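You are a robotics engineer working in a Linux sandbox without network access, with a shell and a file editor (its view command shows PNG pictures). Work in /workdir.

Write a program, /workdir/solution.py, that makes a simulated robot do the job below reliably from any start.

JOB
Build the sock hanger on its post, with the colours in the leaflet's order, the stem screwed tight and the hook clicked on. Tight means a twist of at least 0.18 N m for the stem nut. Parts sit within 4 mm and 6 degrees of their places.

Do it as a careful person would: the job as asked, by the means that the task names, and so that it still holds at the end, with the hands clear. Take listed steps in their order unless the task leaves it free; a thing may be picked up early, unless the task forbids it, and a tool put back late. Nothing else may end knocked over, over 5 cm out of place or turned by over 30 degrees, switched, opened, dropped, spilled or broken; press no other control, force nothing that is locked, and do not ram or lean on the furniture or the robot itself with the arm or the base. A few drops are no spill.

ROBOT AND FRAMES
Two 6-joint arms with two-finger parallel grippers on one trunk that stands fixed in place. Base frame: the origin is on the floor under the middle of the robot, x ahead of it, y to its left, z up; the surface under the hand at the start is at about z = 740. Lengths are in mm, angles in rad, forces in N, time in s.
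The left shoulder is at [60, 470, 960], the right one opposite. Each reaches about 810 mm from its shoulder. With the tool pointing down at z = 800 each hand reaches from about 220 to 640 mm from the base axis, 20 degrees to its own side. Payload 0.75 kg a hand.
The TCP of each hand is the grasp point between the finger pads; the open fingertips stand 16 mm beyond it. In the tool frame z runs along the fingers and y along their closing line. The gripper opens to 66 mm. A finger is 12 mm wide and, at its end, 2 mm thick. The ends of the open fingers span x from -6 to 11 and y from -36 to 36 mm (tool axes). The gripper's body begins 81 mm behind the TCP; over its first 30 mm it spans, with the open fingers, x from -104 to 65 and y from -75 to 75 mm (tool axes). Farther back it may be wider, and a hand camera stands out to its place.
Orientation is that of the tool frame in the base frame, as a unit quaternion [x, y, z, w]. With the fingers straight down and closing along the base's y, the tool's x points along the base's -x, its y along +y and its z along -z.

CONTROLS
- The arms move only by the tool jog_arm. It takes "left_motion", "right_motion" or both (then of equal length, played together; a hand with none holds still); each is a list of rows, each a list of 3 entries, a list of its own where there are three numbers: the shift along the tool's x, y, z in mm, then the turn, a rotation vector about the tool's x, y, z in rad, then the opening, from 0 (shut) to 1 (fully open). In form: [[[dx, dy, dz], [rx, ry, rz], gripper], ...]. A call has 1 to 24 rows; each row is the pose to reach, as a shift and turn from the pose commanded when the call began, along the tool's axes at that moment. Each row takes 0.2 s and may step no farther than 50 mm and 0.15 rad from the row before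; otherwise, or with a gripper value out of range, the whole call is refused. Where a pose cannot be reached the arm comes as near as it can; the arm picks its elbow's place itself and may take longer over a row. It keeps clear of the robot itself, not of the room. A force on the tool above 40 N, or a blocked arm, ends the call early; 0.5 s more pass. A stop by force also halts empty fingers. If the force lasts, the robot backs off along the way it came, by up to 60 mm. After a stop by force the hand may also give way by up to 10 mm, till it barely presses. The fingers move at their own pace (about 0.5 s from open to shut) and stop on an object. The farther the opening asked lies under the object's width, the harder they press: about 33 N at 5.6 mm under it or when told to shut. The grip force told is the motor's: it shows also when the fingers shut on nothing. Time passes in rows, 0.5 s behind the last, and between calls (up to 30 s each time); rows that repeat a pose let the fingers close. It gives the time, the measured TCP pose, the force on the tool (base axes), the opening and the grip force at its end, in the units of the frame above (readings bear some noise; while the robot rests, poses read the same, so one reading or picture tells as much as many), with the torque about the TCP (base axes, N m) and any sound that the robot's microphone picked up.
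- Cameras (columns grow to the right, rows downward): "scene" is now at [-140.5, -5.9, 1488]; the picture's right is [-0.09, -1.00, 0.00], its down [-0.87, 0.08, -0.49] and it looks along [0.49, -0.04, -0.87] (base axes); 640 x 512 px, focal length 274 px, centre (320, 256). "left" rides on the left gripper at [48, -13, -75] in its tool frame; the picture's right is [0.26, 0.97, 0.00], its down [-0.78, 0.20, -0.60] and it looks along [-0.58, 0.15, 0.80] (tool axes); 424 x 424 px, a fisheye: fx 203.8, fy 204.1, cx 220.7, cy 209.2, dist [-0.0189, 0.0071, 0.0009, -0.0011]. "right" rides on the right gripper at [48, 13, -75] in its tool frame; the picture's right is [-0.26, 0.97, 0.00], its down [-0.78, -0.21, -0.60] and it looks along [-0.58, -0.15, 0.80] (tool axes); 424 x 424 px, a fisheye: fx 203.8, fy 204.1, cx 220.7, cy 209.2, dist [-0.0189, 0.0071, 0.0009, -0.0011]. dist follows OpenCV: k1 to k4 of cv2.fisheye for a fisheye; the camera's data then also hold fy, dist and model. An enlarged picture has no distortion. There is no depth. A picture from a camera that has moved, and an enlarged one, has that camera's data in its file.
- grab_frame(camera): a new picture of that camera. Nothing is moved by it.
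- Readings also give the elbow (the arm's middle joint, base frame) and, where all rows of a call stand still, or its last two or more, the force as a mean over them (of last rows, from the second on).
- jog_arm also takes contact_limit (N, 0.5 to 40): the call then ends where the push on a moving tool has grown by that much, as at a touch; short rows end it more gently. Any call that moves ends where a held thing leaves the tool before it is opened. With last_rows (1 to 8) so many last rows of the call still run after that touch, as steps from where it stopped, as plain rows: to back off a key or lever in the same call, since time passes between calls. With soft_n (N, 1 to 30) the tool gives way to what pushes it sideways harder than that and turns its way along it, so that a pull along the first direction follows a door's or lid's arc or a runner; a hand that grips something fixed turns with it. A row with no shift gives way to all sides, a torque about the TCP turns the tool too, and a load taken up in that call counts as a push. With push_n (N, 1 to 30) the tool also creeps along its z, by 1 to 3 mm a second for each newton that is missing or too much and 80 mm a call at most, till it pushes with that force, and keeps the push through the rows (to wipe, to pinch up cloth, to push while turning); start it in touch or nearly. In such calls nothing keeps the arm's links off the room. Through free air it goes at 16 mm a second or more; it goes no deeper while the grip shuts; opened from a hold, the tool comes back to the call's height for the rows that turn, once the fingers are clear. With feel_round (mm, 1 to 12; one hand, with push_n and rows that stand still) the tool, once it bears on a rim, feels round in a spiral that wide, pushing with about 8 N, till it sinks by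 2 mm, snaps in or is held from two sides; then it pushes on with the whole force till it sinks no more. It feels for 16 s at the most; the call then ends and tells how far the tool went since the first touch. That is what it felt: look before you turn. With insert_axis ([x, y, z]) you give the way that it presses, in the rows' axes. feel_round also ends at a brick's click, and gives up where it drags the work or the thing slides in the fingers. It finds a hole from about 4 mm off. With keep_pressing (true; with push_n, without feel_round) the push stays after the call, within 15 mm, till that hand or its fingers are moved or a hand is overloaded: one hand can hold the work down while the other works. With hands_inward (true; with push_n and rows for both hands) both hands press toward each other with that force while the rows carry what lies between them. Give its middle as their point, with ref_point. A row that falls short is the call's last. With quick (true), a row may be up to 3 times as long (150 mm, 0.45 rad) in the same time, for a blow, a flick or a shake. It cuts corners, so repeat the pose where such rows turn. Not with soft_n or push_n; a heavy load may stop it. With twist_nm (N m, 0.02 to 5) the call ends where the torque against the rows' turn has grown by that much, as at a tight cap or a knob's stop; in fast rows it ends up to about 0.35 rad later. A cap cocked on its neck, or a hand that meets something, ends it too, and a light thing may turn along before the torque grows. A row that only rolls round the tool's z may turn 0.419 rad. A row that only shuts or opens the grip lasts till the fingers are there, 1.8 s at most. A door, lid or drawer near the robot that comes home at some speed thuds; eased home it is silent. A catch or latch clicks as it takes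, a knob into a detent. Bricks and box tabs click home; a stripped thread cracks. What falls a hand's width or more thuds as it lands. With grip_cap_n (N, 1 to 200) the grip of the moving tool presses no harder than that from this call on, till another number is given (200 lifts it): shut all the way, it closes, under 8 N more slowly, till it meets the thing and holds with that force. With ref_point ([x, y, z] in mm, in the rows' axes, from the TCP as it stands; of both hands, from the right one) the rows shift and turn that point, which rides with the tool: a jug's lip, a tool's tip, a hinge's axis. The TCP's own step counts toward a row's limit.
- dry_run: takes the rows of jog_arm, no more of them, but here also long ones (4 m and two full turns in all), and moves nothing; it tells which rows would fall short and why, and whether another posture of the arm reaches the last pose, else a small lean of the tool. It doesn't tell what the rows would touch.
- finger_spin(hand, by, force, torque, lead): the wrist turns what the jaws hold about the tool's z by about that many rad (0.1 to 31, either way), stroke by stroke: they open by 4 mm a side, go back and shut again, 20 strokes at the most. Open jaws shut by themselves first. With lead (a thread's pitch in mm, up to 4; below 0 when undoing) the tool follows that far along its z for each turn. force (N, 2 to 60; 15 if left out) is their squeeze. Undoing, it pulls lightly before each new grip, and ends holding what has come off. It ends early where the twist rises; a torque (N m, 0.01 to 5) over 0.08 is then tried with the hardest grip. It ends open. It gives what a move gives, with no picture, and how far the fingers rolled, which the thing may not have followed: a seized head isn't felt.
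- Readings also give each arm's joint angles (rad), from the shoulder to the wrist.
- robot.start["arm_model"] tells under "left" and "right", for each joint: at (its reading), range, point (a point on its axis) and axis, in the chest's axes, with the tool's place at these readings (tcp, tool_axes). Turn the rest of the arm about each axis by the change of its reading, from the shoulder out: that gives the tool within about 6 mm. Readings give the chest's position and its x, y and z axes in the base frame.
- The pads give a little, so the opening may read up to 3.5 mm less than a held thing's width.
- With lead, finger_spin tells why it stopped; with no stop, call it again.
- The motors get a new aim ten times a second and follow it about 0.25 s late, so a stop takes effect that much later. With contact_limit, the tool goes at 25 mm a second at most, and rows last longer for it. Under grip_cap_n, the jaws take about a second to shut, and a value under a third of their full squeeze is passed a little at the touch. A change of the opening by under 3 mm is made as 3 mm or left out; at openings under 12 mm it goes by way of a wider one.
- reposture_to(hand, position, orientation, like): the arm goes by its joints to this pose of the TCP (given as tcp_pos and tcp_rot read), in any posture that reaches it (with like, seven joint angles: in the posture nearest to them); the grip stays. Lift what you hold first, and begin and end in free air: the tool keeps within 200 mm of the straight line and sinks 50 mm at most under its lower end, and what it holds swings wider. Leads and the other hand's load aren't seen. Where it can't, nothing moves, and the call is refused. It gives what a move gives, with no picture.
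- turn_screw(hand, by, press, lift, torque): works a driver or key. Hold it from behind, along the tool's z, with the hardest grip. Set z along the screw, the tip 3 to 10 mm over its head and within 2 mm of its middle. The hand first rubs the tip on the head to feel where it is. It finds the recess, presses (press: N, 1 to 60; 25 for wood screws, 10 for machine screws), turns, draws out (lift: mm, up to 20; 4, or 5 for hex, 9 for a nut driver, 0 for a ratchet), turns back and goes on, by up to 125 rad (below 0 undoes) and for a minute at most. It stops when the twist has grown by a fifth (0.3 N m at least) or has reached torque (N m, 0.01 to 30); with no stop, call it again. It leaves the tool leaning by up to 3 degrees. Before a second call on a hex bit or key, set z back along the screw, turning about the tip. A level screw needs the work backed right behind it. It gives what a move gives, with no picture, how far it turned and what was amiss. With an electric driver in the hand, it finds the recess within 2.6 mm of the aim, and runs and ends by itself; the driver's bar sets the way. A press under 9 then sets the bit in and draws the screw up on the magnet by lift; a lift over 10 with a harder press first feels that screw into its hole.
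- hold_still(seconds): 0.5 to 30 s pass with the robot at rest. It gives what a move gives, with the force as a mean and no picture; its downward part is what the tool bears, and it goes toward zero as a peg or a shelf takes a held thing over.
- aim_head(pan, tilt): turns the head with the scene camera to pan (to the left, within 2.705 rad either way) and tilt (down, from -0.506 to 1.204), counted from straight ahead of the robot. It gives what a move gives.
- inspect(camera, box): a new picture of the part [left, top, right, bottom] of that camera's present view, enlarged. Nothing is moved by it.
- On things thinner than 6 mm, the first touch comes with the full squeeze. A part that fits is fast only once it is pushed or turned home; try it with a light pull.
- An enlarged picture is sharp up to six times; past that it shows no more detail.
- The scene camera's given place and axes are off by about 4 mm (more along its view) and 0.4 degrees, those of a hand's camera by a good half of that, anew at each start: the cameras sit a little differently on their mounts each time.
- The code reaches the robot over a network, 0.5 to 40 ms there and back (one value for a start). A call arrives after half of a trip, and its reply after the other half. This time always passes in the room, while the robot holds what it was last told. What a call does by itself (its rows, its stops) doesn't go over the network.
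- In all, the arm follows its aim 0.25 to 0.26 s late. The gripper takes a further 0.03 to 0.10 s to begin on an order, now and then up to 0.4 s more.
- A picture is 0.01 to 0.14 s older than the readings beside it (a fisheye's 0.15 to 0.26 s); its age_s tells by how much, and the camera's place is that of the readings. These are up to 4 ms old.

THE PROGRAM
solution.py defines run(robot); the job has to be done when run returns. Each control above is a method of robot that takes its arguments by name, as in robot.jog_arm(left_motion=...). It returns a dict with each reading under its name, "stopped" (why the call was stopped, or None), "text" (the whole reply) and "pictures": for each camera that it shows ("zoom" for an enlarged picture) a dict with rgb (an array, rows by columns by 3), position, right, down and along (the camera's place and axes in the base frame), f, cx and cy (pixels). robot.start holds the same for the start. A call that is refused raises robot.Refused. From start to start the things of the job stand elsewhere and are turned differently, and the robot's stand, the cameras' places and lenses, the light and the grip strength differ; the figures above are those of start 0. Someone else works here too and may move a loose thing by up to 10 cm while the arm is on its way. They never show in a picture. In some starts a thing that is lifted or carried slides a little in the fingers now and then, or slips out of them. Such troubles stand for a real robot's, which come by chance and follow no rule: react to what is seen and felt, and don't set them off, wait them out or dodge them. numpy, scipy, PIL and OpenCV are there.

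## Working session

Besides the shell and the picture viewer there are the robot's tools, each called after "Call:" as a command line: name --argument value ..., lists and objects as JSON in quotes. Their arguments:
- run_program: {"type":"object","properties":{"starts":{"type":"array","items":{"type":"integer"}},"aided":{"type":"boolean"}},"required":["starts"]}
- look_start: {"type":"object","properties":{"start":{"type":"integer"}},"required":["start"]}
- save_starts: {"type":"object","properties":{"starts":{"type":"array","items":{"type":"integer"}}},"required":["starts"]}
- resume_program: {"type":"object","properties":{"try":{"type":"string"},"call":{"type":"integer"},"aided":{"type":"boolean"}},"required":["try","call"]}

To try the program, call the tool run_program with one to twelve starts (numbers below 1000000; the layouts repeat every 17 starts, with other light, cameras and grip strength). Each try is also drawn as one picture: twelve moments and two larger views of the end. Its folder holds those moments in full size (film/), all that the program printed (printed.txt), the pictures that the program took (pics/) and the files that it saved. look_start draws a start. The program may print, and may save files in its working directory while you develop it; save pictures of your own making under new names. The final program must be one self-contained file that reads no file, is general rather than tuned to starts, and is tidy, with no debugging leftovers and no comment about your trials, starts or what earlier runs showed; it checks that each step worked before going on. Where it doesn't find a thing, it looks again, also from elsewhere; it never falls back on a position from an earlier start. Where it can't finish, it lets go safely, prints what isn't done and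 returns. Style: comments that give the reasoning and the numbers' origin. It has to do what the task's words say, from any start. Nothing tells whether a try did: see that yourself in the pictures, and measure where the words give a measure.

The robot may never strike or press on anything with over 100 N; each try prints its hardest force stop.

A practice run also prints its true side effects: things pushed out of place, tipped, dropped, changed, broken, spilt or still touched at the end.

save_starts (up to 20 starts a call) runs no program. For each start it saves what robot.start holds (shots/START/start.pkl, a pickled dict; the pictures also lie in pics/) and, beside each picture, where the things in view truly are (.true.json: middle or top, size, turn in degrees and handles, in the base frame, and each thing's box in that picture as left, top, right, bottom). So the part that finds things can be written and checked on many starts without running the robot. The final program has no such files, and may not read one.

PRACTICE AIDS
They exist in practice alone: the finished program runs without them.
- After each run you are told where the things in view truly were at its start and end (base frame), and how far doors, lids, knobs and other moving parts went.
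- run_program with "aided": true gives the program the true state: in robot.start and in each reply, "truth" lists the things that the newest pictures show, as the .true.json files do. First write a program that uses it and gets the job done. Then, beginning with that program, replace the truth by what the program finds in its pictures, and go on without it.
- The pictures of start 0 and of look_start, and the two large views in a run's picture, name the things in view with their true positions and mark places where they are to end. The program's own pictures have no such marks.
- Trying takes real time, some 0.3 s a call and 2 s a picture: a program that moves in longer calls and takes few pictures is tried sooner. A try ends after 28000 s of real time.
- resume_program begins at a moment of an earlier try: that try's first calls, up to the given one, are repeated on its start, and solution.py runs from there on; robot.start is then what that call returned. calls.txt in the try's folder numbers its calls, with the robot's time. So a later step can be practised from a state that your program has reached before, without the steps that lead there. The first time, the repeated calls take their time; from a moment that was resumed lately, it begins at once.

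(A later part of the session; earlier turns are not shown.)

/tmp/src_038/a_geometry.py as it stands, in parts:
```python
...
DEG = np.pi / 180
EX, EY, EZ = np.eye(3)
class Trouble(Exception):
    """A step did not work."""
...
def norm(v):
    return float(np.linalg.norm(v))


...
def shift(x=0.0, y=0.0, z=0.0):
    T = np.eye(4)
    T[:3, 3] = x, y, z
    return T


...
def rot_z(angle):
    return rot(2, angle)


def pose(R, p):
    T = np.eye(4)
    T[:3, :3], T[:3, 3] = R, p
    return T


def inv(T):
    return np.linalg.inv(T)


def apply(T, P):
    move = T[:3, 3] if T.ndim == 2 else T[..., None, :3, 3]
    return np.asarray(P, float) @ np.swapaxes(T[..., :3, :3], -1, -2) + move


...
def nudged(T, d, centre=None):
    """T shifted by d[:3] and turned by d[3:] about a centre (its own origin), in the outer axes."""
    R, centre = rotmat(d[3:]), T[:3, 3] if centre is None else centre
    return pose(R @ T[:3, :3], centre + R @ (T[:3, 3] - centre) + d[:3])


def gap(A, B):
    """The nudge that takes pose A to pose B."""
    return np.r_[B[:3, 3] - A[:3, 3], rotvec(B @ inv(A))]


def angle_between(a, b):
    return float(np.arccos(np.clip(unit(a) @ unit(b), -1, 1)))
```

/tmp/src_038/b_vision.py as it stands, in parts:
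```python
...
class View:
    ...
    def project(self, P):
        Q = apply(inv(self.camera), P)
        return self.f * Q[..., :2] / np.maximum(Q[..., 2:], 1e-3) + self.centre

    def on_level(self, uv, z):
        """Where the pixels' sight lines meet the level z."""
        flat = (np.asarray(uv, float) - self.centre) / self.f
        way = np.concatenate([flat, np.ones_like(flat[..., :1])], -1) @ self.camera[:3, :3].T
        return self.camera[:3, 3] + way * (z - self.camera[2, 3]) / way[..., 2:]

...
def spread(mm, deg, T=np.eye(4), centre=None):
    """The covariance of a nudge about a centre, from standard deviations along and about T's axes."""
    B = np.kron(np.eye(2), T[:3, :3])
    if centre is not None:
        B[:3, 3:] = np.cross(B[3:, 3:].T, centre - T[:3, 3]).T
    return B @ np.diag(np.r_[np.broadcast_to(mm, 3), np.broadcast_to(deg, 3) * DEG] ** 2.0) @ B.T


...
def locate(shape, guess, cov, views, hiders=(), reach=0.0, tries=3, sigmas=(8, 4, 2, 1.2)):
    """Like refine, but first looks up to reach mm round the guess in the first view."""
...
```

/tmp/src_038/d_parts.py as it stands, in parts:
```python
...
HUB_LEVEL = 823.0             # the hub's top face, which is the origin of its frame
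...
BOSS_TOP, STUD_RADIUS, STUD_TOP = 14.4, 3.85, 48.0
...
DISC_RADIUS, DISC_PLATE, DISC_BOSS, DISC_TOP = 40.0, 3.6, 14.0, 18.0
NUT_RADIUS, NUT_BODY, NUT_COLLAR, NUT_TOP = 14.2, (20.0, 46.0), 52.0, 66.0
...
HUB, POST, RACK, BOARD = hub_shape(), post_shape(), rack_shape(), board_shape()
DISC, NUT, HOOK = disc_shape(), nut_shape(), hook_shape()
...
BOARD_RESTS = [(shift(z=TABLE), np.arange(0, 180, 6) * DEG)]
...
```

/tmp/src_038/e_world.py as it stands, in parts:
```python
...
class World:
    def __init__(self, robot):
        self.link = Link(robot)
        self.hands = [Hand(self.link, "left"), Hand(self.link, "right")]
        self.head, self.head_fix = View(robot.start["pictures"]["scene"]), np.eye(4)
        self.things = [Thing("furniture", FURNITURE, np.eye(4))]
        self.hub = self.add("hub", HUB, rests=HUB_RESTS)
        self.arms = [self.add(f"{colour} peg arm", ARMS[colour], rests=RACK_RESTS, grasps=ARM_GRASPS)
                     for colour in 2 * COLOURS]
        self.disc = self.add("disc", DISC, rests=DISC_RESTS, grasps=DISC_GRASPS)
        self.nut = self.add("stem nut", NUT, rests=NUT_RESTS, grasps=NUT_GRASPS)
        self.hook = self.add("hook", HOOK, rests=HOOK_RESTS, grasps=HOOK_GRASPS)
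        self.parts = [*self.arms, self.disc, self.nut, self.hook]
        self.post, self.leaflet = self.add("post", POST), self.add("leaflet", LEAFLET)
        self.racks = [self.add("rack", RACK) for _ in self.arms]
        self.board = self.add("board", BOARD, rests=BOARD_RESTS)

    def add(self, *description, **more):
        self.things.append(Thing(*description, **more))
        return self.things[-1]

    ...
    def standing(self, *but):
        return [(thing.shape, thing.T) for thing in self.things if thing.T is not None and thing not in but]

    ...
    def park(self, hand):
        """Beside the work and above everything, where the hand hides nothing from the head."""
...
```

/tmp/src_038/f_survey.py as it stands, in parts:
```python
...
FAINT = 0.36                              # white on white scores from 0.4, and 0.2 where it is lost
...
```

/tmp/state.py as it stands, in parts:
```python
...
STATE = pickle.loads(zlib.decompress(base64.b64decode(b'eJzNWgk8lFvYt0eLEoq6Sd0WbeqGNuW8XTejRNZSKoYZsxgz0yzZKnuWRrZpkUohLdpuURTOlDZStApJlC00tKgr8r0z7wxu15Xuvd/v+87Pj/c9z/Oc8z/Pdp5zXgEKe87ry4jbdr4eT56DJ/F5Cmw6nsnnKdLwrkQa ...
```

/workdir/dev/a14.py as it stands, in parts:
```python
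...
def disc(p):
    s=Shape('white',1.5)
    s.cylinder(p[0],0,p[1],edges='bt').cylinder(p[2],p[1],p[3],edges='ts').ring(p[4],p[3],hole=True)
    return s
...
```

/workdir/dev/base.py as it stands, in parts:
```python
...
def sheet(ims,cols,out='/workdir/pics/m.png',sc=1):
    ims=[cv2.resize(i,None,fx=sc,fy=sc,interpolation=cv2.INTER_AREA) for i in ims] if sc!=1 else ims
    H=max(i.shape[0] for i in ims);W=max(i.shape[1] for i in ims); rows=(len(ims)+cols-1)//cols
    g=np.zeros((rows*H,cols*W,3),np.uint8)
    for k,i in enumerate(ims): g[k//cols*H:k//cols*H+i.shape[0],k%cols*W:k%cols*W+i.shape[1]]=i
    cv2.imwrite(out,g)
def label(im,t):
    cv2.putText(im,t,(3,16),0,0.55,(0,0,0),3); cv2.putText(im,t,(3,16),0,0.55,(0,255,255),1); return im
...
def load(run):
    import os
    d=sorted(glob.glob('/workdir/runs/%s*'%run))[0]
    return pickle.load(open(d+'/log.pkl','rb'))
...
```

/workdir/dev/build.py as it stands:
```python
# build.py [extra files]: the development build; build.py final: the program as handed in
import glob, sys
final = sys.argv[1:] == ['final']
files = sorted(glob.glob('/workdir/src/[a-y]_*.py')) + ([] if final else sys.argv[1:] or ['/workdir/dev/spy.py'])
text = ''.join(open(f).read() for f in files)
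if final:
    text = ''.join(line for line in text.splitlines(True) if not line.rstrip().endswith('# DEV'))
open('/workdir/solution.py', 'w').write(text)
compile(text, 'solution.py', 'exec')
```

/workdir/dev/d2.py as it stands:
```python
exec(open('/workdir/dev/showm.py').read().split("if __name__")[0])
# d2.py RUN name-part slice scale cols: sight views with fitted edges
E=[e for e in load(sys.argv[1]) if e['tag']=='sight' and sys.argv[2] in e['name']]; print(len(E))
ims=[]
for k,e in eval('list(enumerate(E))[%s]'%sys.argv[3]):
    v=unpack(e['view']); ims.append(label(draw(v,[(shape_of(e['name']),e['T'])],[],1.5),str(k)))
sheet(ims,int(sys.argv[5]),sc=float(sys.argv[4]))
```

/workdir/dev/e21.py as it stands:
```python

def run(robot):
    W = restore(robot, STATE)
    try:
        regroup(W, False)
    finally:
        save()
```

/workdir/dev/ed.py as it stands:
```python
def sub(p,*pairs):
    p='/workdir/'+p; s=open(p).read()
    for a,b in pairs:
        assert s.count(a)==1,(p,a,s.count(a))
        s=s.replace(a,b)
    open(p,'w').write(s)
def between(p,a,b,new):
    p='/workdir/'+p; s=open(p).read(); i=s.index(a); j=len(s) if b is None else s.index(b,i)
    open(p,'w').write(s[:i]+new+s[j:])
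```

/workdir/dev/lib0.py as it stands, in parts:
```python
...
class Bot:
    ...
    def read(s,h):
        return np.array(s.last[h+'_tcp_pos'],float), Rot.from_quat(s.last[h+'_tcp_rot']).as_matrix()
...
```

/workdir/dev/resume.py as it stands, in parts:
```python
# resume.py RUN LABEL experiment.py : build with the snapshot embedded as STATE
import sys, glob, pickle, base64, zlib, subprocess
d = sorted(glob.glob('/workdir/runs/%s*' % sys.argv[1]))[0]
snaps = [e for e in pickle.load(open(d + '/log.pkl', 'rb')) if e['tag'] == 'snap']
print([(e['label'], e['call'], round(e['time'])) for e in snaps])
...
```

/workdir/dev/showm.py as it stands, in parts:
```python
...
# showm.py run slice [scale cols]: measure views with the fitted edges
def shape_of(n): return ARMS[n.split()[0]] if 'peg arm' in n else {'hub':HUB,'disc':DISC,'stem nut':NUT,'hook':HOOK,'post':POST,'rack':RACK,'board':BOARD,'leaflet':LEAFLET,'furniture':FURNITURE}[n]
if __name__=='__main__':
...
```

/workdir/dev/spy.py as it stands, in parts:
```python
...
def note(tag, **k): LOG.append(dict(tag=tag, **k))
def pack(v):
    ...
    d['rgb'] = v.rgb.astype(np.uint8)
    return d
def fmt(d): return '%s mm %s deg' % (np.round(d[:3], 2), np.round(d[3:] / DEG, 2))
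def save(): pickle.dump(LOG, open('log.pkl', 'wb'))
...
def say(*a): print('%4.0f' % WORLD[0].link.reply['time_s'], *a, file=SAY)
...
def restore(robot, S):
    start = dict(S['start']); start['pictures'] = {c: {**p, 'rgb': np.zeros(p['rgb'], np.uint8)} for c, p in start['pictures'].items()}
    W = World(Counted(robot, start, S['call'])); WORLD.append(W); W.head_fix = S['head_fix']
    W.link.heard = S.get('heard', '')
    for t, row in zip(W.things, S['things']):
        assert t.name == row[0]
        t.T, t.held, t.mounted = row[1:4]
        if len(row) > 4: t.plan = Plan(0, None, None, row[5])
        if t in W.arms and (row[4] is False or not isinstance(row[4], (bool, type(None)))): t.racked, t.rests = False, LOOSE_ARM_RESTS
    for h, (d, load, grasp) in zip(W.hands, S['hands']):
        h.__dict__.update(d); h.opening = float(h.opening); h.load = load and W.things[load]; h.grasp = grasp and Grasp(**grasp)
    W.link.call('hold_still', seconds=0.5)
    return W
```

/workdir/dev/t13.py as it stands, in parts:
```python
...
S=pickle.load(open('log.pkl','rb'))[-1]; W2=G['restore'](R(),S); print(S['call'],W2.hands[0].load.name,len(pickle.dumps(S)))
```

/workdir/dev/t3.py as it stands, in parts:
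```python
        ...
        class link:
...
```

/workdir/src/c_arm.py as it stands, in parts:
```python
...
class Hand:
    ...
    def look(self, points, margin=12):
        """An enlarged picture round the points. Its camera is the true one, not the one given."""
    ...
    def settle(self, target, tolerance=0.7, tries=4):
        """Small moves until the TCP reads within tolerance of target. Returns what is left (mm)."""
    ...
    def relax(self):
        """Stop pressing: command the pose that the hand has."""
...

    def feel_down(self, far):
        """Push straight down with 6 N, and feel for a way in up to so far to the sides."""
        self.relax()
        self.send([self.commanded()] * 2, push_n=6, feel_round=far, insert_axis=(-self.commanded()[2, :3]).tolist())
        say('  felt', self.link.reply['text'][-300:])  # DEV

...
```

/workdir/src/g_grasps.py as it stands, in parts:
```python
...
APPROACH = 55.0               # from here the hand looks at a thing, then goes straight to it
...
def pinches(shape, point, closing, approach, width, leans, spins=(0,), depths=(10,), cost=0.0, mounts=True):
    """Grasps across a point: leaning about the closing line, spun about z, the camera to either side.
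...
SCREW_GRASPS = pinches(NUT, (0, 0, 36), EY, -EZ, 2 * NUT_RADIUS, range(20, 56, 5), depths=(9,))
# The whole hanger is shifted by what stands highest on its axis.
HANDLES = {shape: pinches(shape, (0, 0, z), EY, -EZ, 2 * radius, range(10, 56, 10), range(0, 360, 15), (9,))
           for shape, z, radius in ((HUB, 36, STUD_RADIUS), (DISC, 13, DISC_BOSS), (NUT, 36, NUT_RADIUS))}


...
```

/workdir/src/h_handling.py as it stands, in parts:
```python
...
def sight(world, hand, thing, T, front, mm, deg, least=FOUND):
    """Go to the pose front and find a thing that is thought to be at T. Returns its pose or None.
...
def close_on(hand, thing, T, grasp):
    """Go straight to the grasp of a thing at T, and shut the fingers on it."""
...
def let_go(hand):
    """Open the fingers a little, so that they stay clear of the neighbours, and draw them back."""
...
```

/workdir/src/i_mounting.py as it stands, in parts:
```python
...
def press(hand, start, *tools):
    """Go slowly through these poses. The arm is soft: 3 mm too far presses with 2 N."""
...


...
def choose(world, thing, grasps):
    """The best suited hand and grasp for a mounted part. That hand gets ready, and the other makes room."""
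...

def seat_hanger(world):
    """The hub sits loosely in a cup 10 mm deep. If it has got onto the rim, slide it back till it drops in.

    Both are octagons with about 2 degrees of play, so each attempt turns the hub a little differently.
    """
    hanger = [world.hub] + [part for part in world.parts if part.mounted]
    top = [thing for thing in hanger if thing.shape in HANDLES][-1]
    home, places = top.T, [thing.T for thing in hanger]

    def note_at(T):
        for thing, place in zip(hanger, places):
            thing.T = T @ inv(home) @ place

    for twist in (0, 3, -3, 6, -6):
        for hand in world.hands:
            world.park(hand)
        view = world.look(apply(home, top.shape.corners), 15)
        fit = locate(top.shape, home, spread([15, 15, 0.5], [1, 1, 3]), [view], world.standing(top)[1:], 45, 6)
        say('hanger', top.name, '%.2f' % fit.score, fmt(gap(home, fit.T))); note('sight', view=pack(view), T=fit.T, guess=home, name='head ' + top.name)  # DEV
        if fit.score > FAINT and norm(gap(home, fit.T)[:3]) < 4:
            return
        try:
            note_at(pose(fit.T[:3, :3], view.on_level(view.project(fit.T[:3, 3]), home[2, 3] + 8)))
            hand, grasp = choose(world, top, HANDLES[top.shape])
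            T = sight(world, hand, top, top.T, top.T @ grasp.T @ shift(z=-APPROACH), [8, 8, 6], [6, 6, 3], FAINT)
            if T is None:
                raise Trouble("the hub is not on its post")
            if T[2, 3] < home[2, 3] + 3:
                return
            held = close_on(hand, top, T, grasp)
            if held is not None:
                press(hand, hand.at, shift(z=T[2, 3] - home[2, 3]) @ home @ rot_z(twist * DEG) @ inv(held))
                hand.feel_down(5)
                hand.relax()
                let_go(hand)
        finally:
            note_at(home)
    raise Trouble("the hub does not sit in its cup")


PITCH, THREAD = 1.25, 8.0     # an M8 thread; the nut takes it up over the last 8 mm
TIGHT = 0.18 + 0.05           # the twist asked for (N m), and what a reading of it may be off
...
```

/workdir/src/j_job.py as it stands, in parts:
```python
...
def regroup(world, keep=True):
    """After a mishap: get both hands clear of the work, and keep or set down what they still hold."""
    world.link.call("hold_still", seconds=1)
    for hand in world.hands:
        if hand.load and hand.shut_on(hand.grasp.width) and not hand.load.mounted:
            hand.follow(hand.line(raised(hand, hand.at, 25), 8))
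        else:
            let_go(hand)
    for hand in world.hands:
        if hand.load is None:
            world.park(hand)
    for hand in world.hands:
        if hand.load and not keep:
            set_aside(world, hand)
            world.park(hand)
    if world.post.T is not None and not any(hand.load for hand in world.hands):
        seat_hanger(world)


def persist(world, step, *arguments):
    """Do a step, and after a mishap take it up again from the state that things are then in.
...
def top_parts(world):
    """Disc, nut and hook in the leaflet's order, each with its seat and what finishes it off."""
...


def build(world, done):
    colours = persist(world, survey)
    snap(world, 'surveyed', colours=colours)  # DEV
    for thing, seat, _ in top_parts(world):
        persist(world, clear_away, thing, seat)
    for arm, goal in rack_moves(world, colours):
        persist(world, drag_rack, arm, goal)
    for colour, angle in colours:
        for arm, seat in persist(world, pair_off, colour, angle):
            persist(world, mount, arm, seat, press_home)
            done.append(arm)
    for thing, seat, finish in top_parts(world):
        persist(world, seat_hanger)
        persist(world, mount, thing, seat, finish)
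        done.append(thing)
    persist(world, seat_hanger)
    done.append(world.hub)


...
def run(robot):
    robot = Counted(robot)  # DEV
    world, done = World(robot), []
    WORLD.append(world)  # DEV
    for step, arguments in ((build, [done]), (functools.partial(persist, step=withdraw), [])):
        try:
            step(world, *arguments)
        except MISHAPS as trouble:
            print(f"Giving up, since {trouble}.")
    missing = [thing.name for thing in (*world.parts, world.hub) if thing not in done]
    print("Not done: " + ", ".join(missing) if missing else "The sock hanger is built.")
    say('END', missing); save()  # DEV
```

Call:
resume_program --try "039_start362" --call 405

```text
start 362: the program ran to its end; ended at 742 s after 56 calls; force stops 0; side effects: none; picture: runs/040_start362/film.png
truly, at the start (base frame, mm): blue peg arm middle [440.0, 337.0, 785.0], turned -25.0 degrees; green peg arm middle [408.0, -252.0, 785.0], turned -3.0 degrees; yellow peg arm middle [478.0, 416.0, 785.0], turned -25.0 degrees; pink peg arm middle [403.0, -340.0, 785.0], turned -3.0 degrees; blue peg arm middle [411.0, -208.0, 785.0], turned -3.0 degrees; green peg arm middle [459.0, 377.0, 785.0], turned -25.0 degrees; yellow peg arm middle [405.0, -296.0, 785.0], turned -3.0 degrees; pink peg arm middle [421.0, 297.0, 785.0], turned -25.0 degrees; locking disc middle [590.0, 183.0, 749.0], turned 163.0 degrees; stem nut middle [637.0, -377.0, 754.0], turned -96.0 degrees; swivel hook middle [481.0, -127.0, 747.0], turned 91.0 degrees; arm rack middle [381.0, -273.0, 774.0], turned -93.0 degrees; arm rack middle [426.0, 368.0, 774.0], turned -115.0 degrees; eight-sided hub middle [530.0, 50.0, 831.0], turned -90.0 degrees
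truly, at the end (base frame, mm): blue peg arm middle [530.0, 146.0, 806.0], turned 90.0 degrees; green peg arm middle [598.0, -18.0, 818.0], turned -45.0 degrees; yellow peg arm middle [590.0, 548.0, 776.0], turned -90.0 degrees; pink peg arm middle [403.0, -340.0, 785.0], turned -4.0 degrees; blue peg arm middle [531.0, -46.0, 806.0], turned -90.0 degrees; green peg arm middle [464.0, 118.0, 794.0], turned 135.0 degrees; yellow peg arm middle [406.0, -296.0, 785.0], turned -4.0 degrees; pink peg arm middle [425.0, 296.0, 785.0], turned -26.0 degrees; locking disc middle [666.0, 366.0, 749.0], turned -179.0 degrees; stem nut middle [637.0, -377.0, 754.0], turned -96.0 degrees; swivel hook middle [493.0, -482.0, 747.0], turned -122.0 degrees; arm rack middle [432.0, 366.0, 774.0], turned -116.0 degrees; arm rack middle [382.0, -273.0, 774.0], turned -94.0 degrees; peg board middle [615.0, -260.0, 751.0], turned -90.0 degrees
```

```bash
cd /workdir; cut -c1-330 runs/040_start362/say.txt; sed -i "s/^def shape_of(n): return/def shape_of(n):\n  n=n.replace('head ','')\n  return/" dev/showm.py; python3 dev/d2.py 040_start362 hub 0:9 0.5 3
```

```text
 662 hanger hub 0.45 [ 32.17 -14.99   0.13] mm [ 0.32 -0.77 -1.59] deg
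 667 sight hub 2 0.77 [-1.53  1.01  1.83] mm [-0.34  0.73 -0.17] deg
 673 close left width 6.3 [-0.59  0.47 -0.83] mm [-0.22  0.   -0.27] deg
 695   felt 014]
right_elbow: [34.9, -469.1, 1264.9]
left joints allow a turn about the tool's z of: [2.269, -3.84]
the left tool went since the first touch: [4.9, 0.0, -0.6]
chest position: [-0.3, -0.2, 960.0]
chest axes: [[1.0, 0.0, 0.0001], [0.0, 1.0, 0.0], [-0.0001, 0.0, 1.0]]
head pan, tilt: [-0.04, 0.717]
 704 hanger hub 0.50 [22.44 -0.42  0.1 ] mm [ 0.32 -0.8   0.09] deg
 709 sight hub 2 0.78 [-2.04  0.38  1.63] mm [-0.37  0.72 -0.21] deg
 715 close left width 6.6 [-1.05 -0.94 -0.49] mm [ 0.08 -0.27 -0.07] deg
 733   felt elbow: [34.9, -469.1, 1264.9]
left joints allow a turn about the tool's z of: [1.745, -4.189]
the left tool went since the first touch: [-10.1, -1.6, -2.6]
chest position: [-0.3, -0.3, 960.0]
chest axes: [[1.0, 0.0, 0.0001], [0.0, 1.0, 0.0001], [-0.0001, -0.0001, 1.0]]
head pan, tilt: [-0.04, 0.717]
 742 hanger hub 0.74 [2.74 0.88 0.37] mm [ 0.76 -8.85  0.74] deg
7
```

View /workdir/pics/m.png

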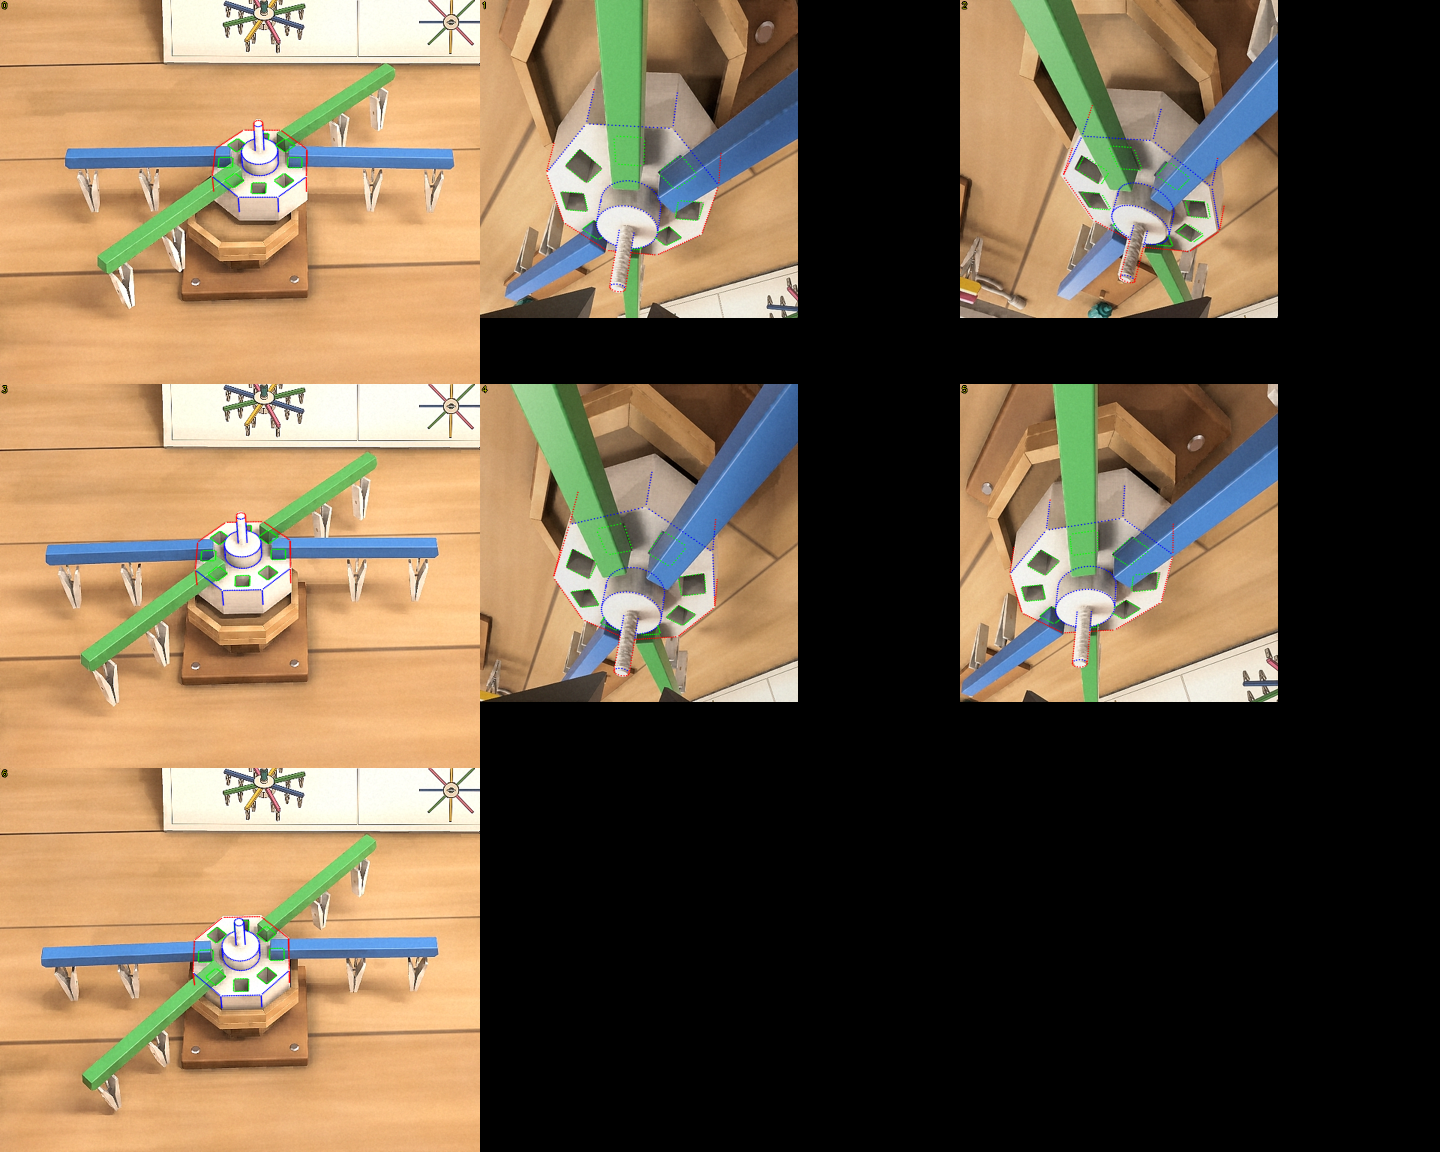

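```bash
cd /workdir; cat > /tmp/ed3.py <<'EOF'
exec(open('/workdir/dev/ed.py').read())
sub('src/g_grasps.py',
('''# The whole hanger is shifted by what stands highest on its axis.
HANDLES = {shape: pinches(shape, (0, 0, z), EY, -EZ, 2 * radius, range(10, 56, 10), range(0, 360, 15), (9,))
           for shape, z, radius in ((HUB, 36, STUD_RADIUS), (DISC, 13, DISC_BOSS), (NUT, 36, NUT_RADIUS))}
''','''# The whole hanger is lifted by the hub's stud, or by the nut once that is on it.
HANDLES = {shape: pinches(shape, (0, 0, 36), EY, -EZ, 2 * radius, range(10, 56, 10), range(0, 360, 15), (9,))
           for shape, radius in ((HUB, STUD_RADIUS), (NUT, NUT_RADIUS))}
'''))
between('src/i_mounting.py','def seat_hanger(world):','PITCH, THREAD = 1.25','''def seat_hanger(world):
    """The hub sits loosely in a cup 10 mm deep. If it has got onto the rim, set it back in.

    Both are octagons with about 2 degrees of play, so each attempt turns the hub a little differently.
    """
    top = world.nut if world.nut.mounted else world.hub
    hanger = [world.hub] + [part for part in world.parts if part.mounted]
    home, places = top.T, [thing.T for thing in hanger]

    def note_at(T):
        for thing, place in zip(hanger, places):
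            thing.T = T @ inv(home) @ place

    def upright(T):
        return angle_between(T[:3, 2], home[:3, 2]) < 3.5 * DEG

    if top is world.hub and world.disc.mounted:           # the disc hides it
        return
    for twist in (0, 2, -2, 4, -4, 0):
        for hand in world.hands:
            world.park(hand)
        view = world.look(apply(home, top.shape.corners), 15)
        fit = locate(top.shape, home, spread([15, 15, 0.5], 3), [view], world.standing(top)[1:], 45, 6)
        say('hanger', top.name, '%.2f' % fit.score, fmt(gap(home, fit.T))); note('sight', view=pack(view), T=fit.T, guess=home, name='head ' + top.name)  # DEV
        if fit.score > FAINT and norm(gap(home, fit.T)[:3]) < 4 and upright(fit.T):
            return
        try:
            note_at(pose(fit.T[:3, :3], view.on_level(view.project(fit.T[:3, 3]), home[2, 3] + 8)))
            hand, grasp = choose(world, top, HANDLES[top.shape])
            T = sight(world, hand, top, top.T, top.T @ grasp.T @ shift(z=-APPROACH), [8, 8, 6], [6, 6, 3], FAINT)
            if T is None:
                raise Trouble("the hub is not on its post")
            if T[2, 3] < home[2, 3] + 4 and upright(T):
                return
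            held = close_on(hand, top, T, grasp)
            if held is not None:
                above = shift(z=16) @ home @ rot_z(twist * DEG) @ inv(held)
                press(hand, hand.at, shift(z=16 + home[2, 3] - T[2, 3]) @ hand.at, above)
                hand.settle(above)
                press(hand, above, shift(z=-7) @ above)
                hand.feel_down(4)
                hand.relax()
                let_go(hand)
        finally:
            note_at(home)
    raise Trouble("the hub does not sit in its cup")


''')
sub('src/j_job.py',
('''    for thing, seat, finish in top_parts(world):
        persist(world, seat_hanger)
''','''    persist(world, seat_hanger)
    for thing, seat, finish in top_parts(world):
'''))
sub('src/c_arm.py',("say('  felt', self.link.reply['text'][-300:])","say('  felt', self.link.reply['stopped'], [v for k, v in self.link.reply.items() if 'first touch' in k])"))
EOF
python3 /tmp/ed3.py; python3 dev/resume.py 039_start362 trouble dev/e21.py 1 | tail -1
```

```text
(no output)
```

Call:
resume_program --try "039_start362" --call 405

```text
start 362: the program ran to its end; ended at 709 s after 40 calls; force stops 0; side effects: none; picture: runs/041_start362/film.png
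truly, at the start (base frame, mm): blue peg arm middle [440.0, 337.0, 785.0], turned -25.0 degrees; green peg arm middle [408.0, -252.0, 785.0], turned -3.0 degrees; yellow peg arm middle [478.0, 416.0, 785.0], turned -25.0 degrees; pink peg arm middle [403.0, -340.0, 785.0], turned -3.0 degrees; blue peg arm middle [411.0, -208.0, 785.0], turned -3.0 degrees; green peg arm middle [459.0, 377.0, 785.0], turned -25.0 degrees; yellow peg arm middle [405.0, -296.0, 785.0], turned -3.0 degrees; pink peg arm middle [421.0, 297.0, 785.0], turned -25.0 degrees; locking disc middle [590.0, 183.0, 749.0], turned 163.0 degrees; stem nut middle [637.0, -377.0, 754.0], turned -96.0 degrees; swivel hook middle [481.0, -127.0, 747.0], turned 91.0 degrees; arm rack middle [381.0, -273.0, 774.0], turned -93.0 degrees; arm rack middle [426.0, 368.0, 774.0], turned -115.0 degrees; eight-sided hub middle [530.0, 50.0, 831.0], turned -90.0 degrees
truly, at the end (base frame, mm): blue peg arm middle [531.0, 146.0, 799.0], turned 90.0 degrees; green peg arm middle [598.0, -18.0, 799.0], turned -45.0 degrees; yellow peg arm middle [589.0, 547.0, 776.0], turned -90.0 degrees; pink peg arm middle [403.0, -340.0, 785.0], turned -4.0 degrees; blue peg arm middle [530.0, -46.0, 799.0], turned -90.0 degrees; green peg arm middle [462.0, 118.0, 799.0], turned 135.0 degrees; yellow peg arm middle [406.0, -296.0, 785.0], turned -4.0 degrees; pink peg arm middle [425.0, 296.0, 785.0], turned -26.0 degrees; locking disc middle [666.0, 366.0, 749.0], turned -179.0 degrees; stem nut middle [637.0, -377.0, 754.0], turned -96.0 degrees; swivel hook middle [493.0, -482.0, 747.0], turned -122.0 degrees; arm rack middle [432.0, 366.0, 774.0], turned -116.0 degrees; arm rack middle [382.0, -273.0, 774.0],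 turned -94.0 degrees; peg board middle [615.0, -260.0, 751.0], turned -90.0 degrees
```

```bash
cd /workdir; cut -c1-230 runs/041_start362/say.txt
```

```text
 662 hanger hub 0.45 [ 32.25 -14.96   0.13] mm [ 0.37 -0.85 -1.52] deg
 668 sight hub 2 0.77 [-0.97  0.71  2.61] mm [-0.54  0.9  -0.23] deg
 673 close left width 6.3 [-0.19 -0.65 -0.61] mm [ 0.23 -0.04 -0.11] deg
 700   felt None [[-1.9, 2.0, 0.1]]
 709 hanger hub 0.78 [ 0.08  0.24 -0.03] mm [ 0.25 -0.26  0.05] deg
```

```bash
cd /workdir; python3 dev/resume.py 036_start349 "hook done" dev/e21.py | tail -4
```

```text
[('surveyed', 47, 69), ('blue peg arm done', 109, 166), ('blue peg arm done', 162, 242), ('trouble', 229, 359), ('trouble', 267, 434), ('trouble', 325, 550), ('green peg arm done', 440, 732), ('green peg arm done', 530, 880), ('trouble', 709, 1170), ('trouble', 759, 1258), ('trouble', 866, 1426), ('trouble', 900, 1489), ('trouble', 934, 1552), ('trouble', 957, 1591)]Traceback (most recent call last):
  File "/workdir/dev/resume.py", line 6, in <module>
    S = [e for e in snaps if e["label"] == sys.argv[2]][int(sys.argv[4]) if len(sys.argv) > 4 else -1]
        ~~~~~~~~~~~~~~~~~~~~~~~~~~~~~~~~~~~~~~~~~~~~~~~^^^^^^^^^^^^^^^^^^^^^^^^^^^^^^^^^^^^^^^^^^^^^^^
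IndexError: list index out of range
```

```bash
cd /workdir; cat > dev/e22.py <<'EOF'

def run(robot):
    W = restore(robot, STATE)
    try:
        for dx, dy, turn in ((-8, 9, 0), (3, -2, 12)):
            seat_hanger(W)
            hand, grasp = choose(W, W.nut, HANDLES[NUT])
            T = sight(W, hand, W.nut, W.nut.T, W.nut.T @ grasp.T @ shift(z=-APPROACH), [8, 8, 6], [6, 6, 3], FAINT)
            held = close_on(hand, W.nut, T, grasp)
            a = hand.at
            b = shift(z=16) @ a
            c = nudged(b, np.r_[dx, dy, 0, 0, 0, turn * DEG], T[:3, 3])
            press(hand, a, b, c, shift(z=-7) @ c)
            hand.relax(); let_go(hand)
            say('SPOILT')
        seat_hanger(W)
    finally:
        save()
EOF
python3 dev/resume.py 039_start358 "hook done" dev/e22.py | tail -4
```

```text
904 1366.1 s inspect
905 1366.1 s inspect
906 1366.9 s dry_run
```

Call:
resume_program --try "039_start358" --call 905

```text
start 358: the program ran to its end; ended at 1598 s after 126 calls; force stops 0; side effects: none; picture: runs/042_start358/film.png
truly, at the start (base frame, mm): blue peg arm middle [354.0, 268.0, 785.0], turned 1.0 degrees; green peg arm middle [380.0, -337.0, 785.0], turned 31.0 degrees; yellow peg arm middle [354.0, 356.0, 785.0], turned 1.0 degrees; pink peg arm middle [424.0, -413.0, 785.0], turned 31.0 degrees; blue peg arm middle [357.0, -299.0, 785.0], turned 31.0 degrees; green peg arm middle [354.0, 312.0, 785.0], turned 1.0 degrees; yellow peg arm middle [402.0, -375.0, 785.0], turned 31.0 degrees; pink peg arm middle [355.0, 224.0, 785.0], turned 1.0 degrees; locking disc middle [524.0, 317.0, 749.0], turned 51.0 degrees; stem nut middle [318.0, -123.0, 754.0], turned -171.0 degrees; swivel hook middle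 [553.0, -116.0, 747.0], turned -89.0 degrees; eight-sided hub middle [480.0, 0.0, 831.0], turned -90.0 degrees; arm rack middle [329.0, 290.0, 774.0], turned -89.0 degrees; arm rack middle [369.0, -369.0, 774.0], turned -59.0 degrees; peg board middle [565.0, -310.0, 751.0], turned -90.0 degrees
truly, at the end (base frame, mm): blue peg arm middle [478.0, 96.0, 799.0], turned 91.0 degrees; green peg arm middle [549.0, -67.0, 799.0], turned -44.0 degrees; yellow peg arm middle [576.0, 2.0, 799.0], turned 1.0 degrees; pink peg arm middle [413.0, -69.0, 799.0], turned -134.0 degrees; blue peg arm middle [481.0, -96.0, 799.0], turned -89.0 degrees; green peg arm middle [410.0, 67.0, 799.0], turned 136.0 degrees; yellow peg arm middle [384.0, -2.0, 799.0], turned -179.0 degrees; pink peg arm middle [547.0, 69.0, 799.0], turned 46.0 degrees; locking disc middle [480.0, 0.0, 846.0], turned 64.0 degrees; stem nut middle [480.0, 0.0, 888.0], turned -153.0 degrees; swivel hook middle [480.0, 0.0, 952.0], turned 110.0 degrees; arm rack middle [372.0, -366.0, 774.0], turned -60.0 degrees; arm rack middle [332.0, 286.0, 774.0], turned -89.0 degrees; peg board middle [565.0, -310.0, 751.0], turned -90.0 degrees
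```

```bash
cd /workdir; cut -c1-230 runs/042_start358/say.txt
```

```text
1378 hanger stem nut 0.76 [-2.87 -0.17 -0.06] mm [-0.91  4.   -0.53] deg
1386 sight stem nut 2 0.55 [17.45 -2.08 -4.63] mm [ -2.79 -10.67   1.45] deg
1392 close left width 26.8 [ 2.13  0.13 -1.13] mm [-0.03  0.26 -0.05] deg
1419   felt None [[-0.1, -0.1, -0.7]]
1431 hanger stem nut 0.76 [-2.71 -0.41 -0.04] mm [-0.89  2.79 -0.28] deg
1440 sight stem nut 2 0.61 [1.75 0.   2.63] mm [0.14 0.09 0.82] deg
1445 close left width 26.0 [ 1.77  1.38 -0.63] mm [-0.26  0.3  -0.07] deg
1454 SPOILT
1461 hanger stem nut 0.66 [-1.11 -2.39 -0.02] mm [ 2.36 -6.13  0.4 ] deg
1469 sight stem nut 2 0.60 [ 8.43 -2.67 -0.78] mm [-1.74 -4.21 -0.04] deg
1475 close left width 26.5 [ 3.88 -0.42 -1.46] mm [-0.07  0.21 -0.21] deg
1502   felt None [[-1.5, 0.8, 0.2]]
1514 hanger stem nut 0.74 [-3.3  -0.26 -0.05] mm [-0.96  4.44 -0.64] deg
1522 sight stem nut 2 0.56 [17.81 -2.45 -5.77] mm [ -2.38 -11.08  -0.05] deg
1528 close left width 26.2 [ 1.54  0.33 -0.73] mm [-0.    0.21  0.14] deg
1555   felt None [[0.5, 0.4, -0.9]]
1567 hanger stem nut 0.73 [-2.37 -0.   -0.01] mm [-0.58  1.91 -0.11] deg
1576 sight stem nut 2 0.60 [1.45 0.55 0.97] mm [0.94 1.47 2.96] deg
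1581 close left width 26.0 [-2.39 -1.64  1.09] mm [ 0.17 -0.08  0.42] deg
1591 SPOILT
1598 hanger stem nut 0.75 [-1.89  0.37 -0.05] mm [-0.41  1.79 -0.05] deg
```

```bash
cd /workdir; cat > /tmp/ed4.py <<'EOF'
exec(open('/workdir/dev/ed.py').read())
sub('src/g_grasps.py',
('''# The whole hanger is lifted by the hub's stud, or by the nut once that is on it.
HANDLES = {shape: pinches(shape, (0, 0, 36), EY, -EZ, 2 * radius, range(10, 56, 10), range(0, 360, 15), (9,))
           for shape, radius in ((HUB, STUD_RADIUS), (NUT, NUT_RADIUS))}
''','''STUD_GRASPS = pinches(HUB, (0, 0, 36), EY, -EZ, 2 * STUD_RADIUS, range(10, 56, 10), range(0, 360, 15), (9,))
'''))
between('src/i_mounting.py','def seat_hanger(world):','PITCH, THREAD = 1.25','''def seat_hub(world):
    """The hub sits loosely in a cup 10 mm deep. If it has got onto the rim, lift it back in by its stud.

    Both are octagons with about 2 degrees of play, so each attempt turns the hub a little differently.
    """
    hub, home = world.hub, world.post.T
    places = [(thing, thing.T) for thing in world.things if thing is hub or thing.mounted]

    def note_at(T):
        for thing, place in places:
            thing.T = T @ inv(home) @ place

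    def upright(T):
        return angle_between(T[:3, 2], EZ) < 4 * DEG      # with one edge on the rim it leans by 9 degrees

    for twist in (0, 2, -2, 4, -4, 0):
        for hand in world.hands:
            world.park(hand)
        view = world.look(apply(home, HUB.corners), 15)
        fit = locate(HUB, home, spread([15, 15, 0.5], 3), [view], world.standing(hub, world.post)[1:], 45, 6)
        say('hanger', '%.2f' % fit.score, fit.points, fmt(gap(home, fit.T))); note('sight', view=pack(view), T=fit.T, guess=home, name='head hub')  # DEV
        if fit.score > FAINT and norm(gap(home, fit.T)[:3]) < 4 and upright(fit.T):
            return
        try:
            note_at(pose(fit.T[:3, :3], view.on_level(view.project(fit.T[:3, 3]), HUB_LEVEL + 8)))
            hand, grasp = choose(world, hub, STUD_GRASPS)
            T = sight(world, hand, hub, hub.T, hub.T @ grasp.T @ shift(z=-APPROACH), [8, 8, 6], [6, 6, 3])
            if T is None:
                raise Trouble("the hub is not on its post")
            if T[2, 3] < home[2, 3] + 4 and upright(T):
                return
            held = close_on(hand, hub, T, grasp)
            if held is not None:
                above = shift(z=16) @ home @ rot_z(twist * DEG) @ inv(held)
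                press(hand, hand.at, shift(z=16 + home[2, 3] - T[2, 3]) @ hand.at, above)
                hand.settle(above)
                press(hand, above, shift(z=-7) @ above)
                hand.feel_down(4)
                hand.relax()
                let_go(hand)
        finally:
            note_at(home)
    raise Trouble("the hub does not sit in its cup")


''')
sub('src/j_job.py',
('''    if world.post.T is not None and not any(hand.load for hand in world.hands):
        seat_hanger(world)
''','''    if world.arms_begun() and not any(hand.load for hand in world.hands):
        seat_hub(world)
'''.replace('world.arms_begun()','world.hub.T is not None and world.post.T is not None and not world.disc.mounted').replace(' and not any(hand.load for hand in world.hands):',':').replace('    if world.hub.T is not None and world.post.T is not None and not world.disc.mounted:','    if world.surveyed and not world.disc.mounted and not any(hand.load for hand in world.hands):')),
('''    persist(world, seat_hanger)
    for thing, seat, finish in top_parts(world):
''','''    persist(world, seat_hub)
    for thing, seat, finish in top_parts(world):
'''),
('''    persist(world, seat_hanger)
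    done.append(world.hub)
''',''),
('for thing in (*world.parts, world.hub) if thing not in done]','for thing in world.parts if thing not in done]'),
('''    colours = persist(world, survey)
''','''    colours, world.surveyed = persist(world, survey), True
'''))
sub('src/e_world.py',('''        self.board = self.add("board", BOARD, rests=BOARD_RESTS)
''','''        self.board = self.add("board", BOARD, rests=BOARD_RESTS)
        self.surveyed = False
'''))
sub('dev/spy.py',("W.head_fix = S['head_fix']","W.head_fix = S['head_fix']; W.surveyed = True"))
EOF
python3 /tmp/ed4.py; sed -n 8,26p src/j_job.py; python3 dev/build.py && python3 dev/t13.py | tail -1; rm -rf /tmp/src_043; cp -r src /tmp/src_043; for s in 340 341 343 346; do echo "== $s"; grep -E "DROP|LOST" runs/038_start$s/say.txt | grep -v "nut\|hook\|disc" | cut -c1-100; done
```

```text
def regroup(world, keep=True):
    """After a mishap: get both hands clear of the work, and keep or set down what they still hold."""
    world.link.call("hold_still", seconds=1)
    for hand in world.hands:
        if hand.load and hand.shut_on(hand.grasp.width) and not hand.load.mounted:
            hand.follow(hand.line(raised(hand, hand.at, 25), 8))
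        else:
            let_go(hand)
    for hand in world.hands:
        if hand.load is None:
            world.park(hand)
    for hand in world.hands:
        if hand.load and not keep:
            set_aside(world, hand)
            world.park(hand)
    if world.surveyed and not world.disc.mounted and not any(hand.load for hand in world.hands):
        seat_hub(world)
1 stem nut 6895
== 340
 186 DROP blue peg arm [431.  30. 848.] 0.0
 317 DROP blue peg arm [ 364. -223.  854.] 0.0
 461 DROP green peg arm [410.  25. 886.] 0.0
 522 LOST green peg arm no hand can get at the green peg arm
 552 DROP green peg arm [450. -19. 886.] 0.0
 641 LOST green peg arm no hand can get at the green peg arm
1092 LOST yellow peg arm the yellow peg arm could not be gripped
1130 DROP yellow peg arm [402.   0. 853.] 0.0
1754 LOST yellow peg arm the cameras do not find the yellow peg arm over its seat
1854 DROP pink peg arm [450.  24. 881.] 0.0
1906 LOST pink peg arm no hand can get at the pink peg arm
1940 DROP pink peg arm [ 432. -158.  913.] 0.0
2348 LOST pink peg arm the cameras do not find the pink peg arm over its seat
== 341
 188 DROP blue peg arm [447.  93. 882.] 0.0
 671 LOST blue peg arm the other hand cannot take the blue peg arm
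 736 DROP blue peg arm [481. -32. 848.] 10.9
 911 DROP green peg arm [454.  24. 857.] 0.0
1103 DROP green peg arm [ 418.   64. 1002.] 0.0
1170 LOST green peg arm no hand can get at the green peg arm
1203 DROP yellow peg arm [427. 215. 873.] 0.0
1954 LOST yellow peg arm the other hand cannot take the yellow peg arm
1999 DROP yellow peg arm [ 371. -381.  901.] 0.0
2445 LOST yellow peg arm the yellow peg arm could not be gripped
2486 DROP pink peg arm [ 391.  -49. 1023.] 0.0
2594 LOST pink peg arm no hand can get at the pink peg arm
2628 DROP pink peg arm [ 483. -108.  897.] 0.0
== 343
 229 DROP blue peg arm [523. -78. 858.] 0.0
 669 LOST blue peg arm the blue peg arm could not be gripped
 705 DROP blue peg arm [450. 267. 813.] 10.9
 872 DROP green peg arm [545. -72. 860.] 0.0
1153 DROP green peg arm [500. -29. 948.] 0.0
1486 LOST green peg arm the green peg arm is not in sight
1518 DROP yellow peg arm [ 482. -184.  874.] 0.0
1940 LOST yellow peg arm no hand can get at the yellow peg arm
1991 DROP yellow peg arm [480. -51. 927.] 0.0
2361 DROP pink peg arm [446.  18. 910.] 0.0
2484 DROP pink peg arm [501. -73. 858.] 0.0
== 346
 249 DROP blue peg arm [471.  32. 835.] 11.3
 395 DROP blue peg arm [ 450. -133.  849.] 0.0
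 535 DROP green peg arm [449.  21. 916.] 0.0
 699 DROP green peg arm [487.  12. 959.] 0.0
 861 DROP yellow peg arm [499.   1. 858.] 0.7
 927 LOST yellow peg arm no hand can get at the yellow peg arm
 960 DROP yellow peg arm [ 450. -220.  901.] 0.0
1334 DROP pink peg arm [494.  22. 849.] 0.0
1401 LOST pink peg arm no hand can get at the pink peg arm
1434 DROP pink peg arm [ 408. -367.  852.] 0.0
```

```bash
cd /workdir; cat > dev/d1.py <<'EOF'
exec(open('/workdir/dev/base.py').read())
ims=[]
for run in sys.argv[2:]:
  for k,e in enumerate([e for e in load(run) if e['tag']=='drop']):
    if 'arm' in e['name']: ims.append(label(e['view']['rgb'][140:400,60:600,::-1].copy(),'%s %d %s'%(run[-3:],k,e['name'][:6])))
sheet(ims,4,sc=float(sys.argv[1]))
EOF
python3 dev/d1.py 0.8 038_start340 038_start343 038_start346
```

```text
(no output)
```

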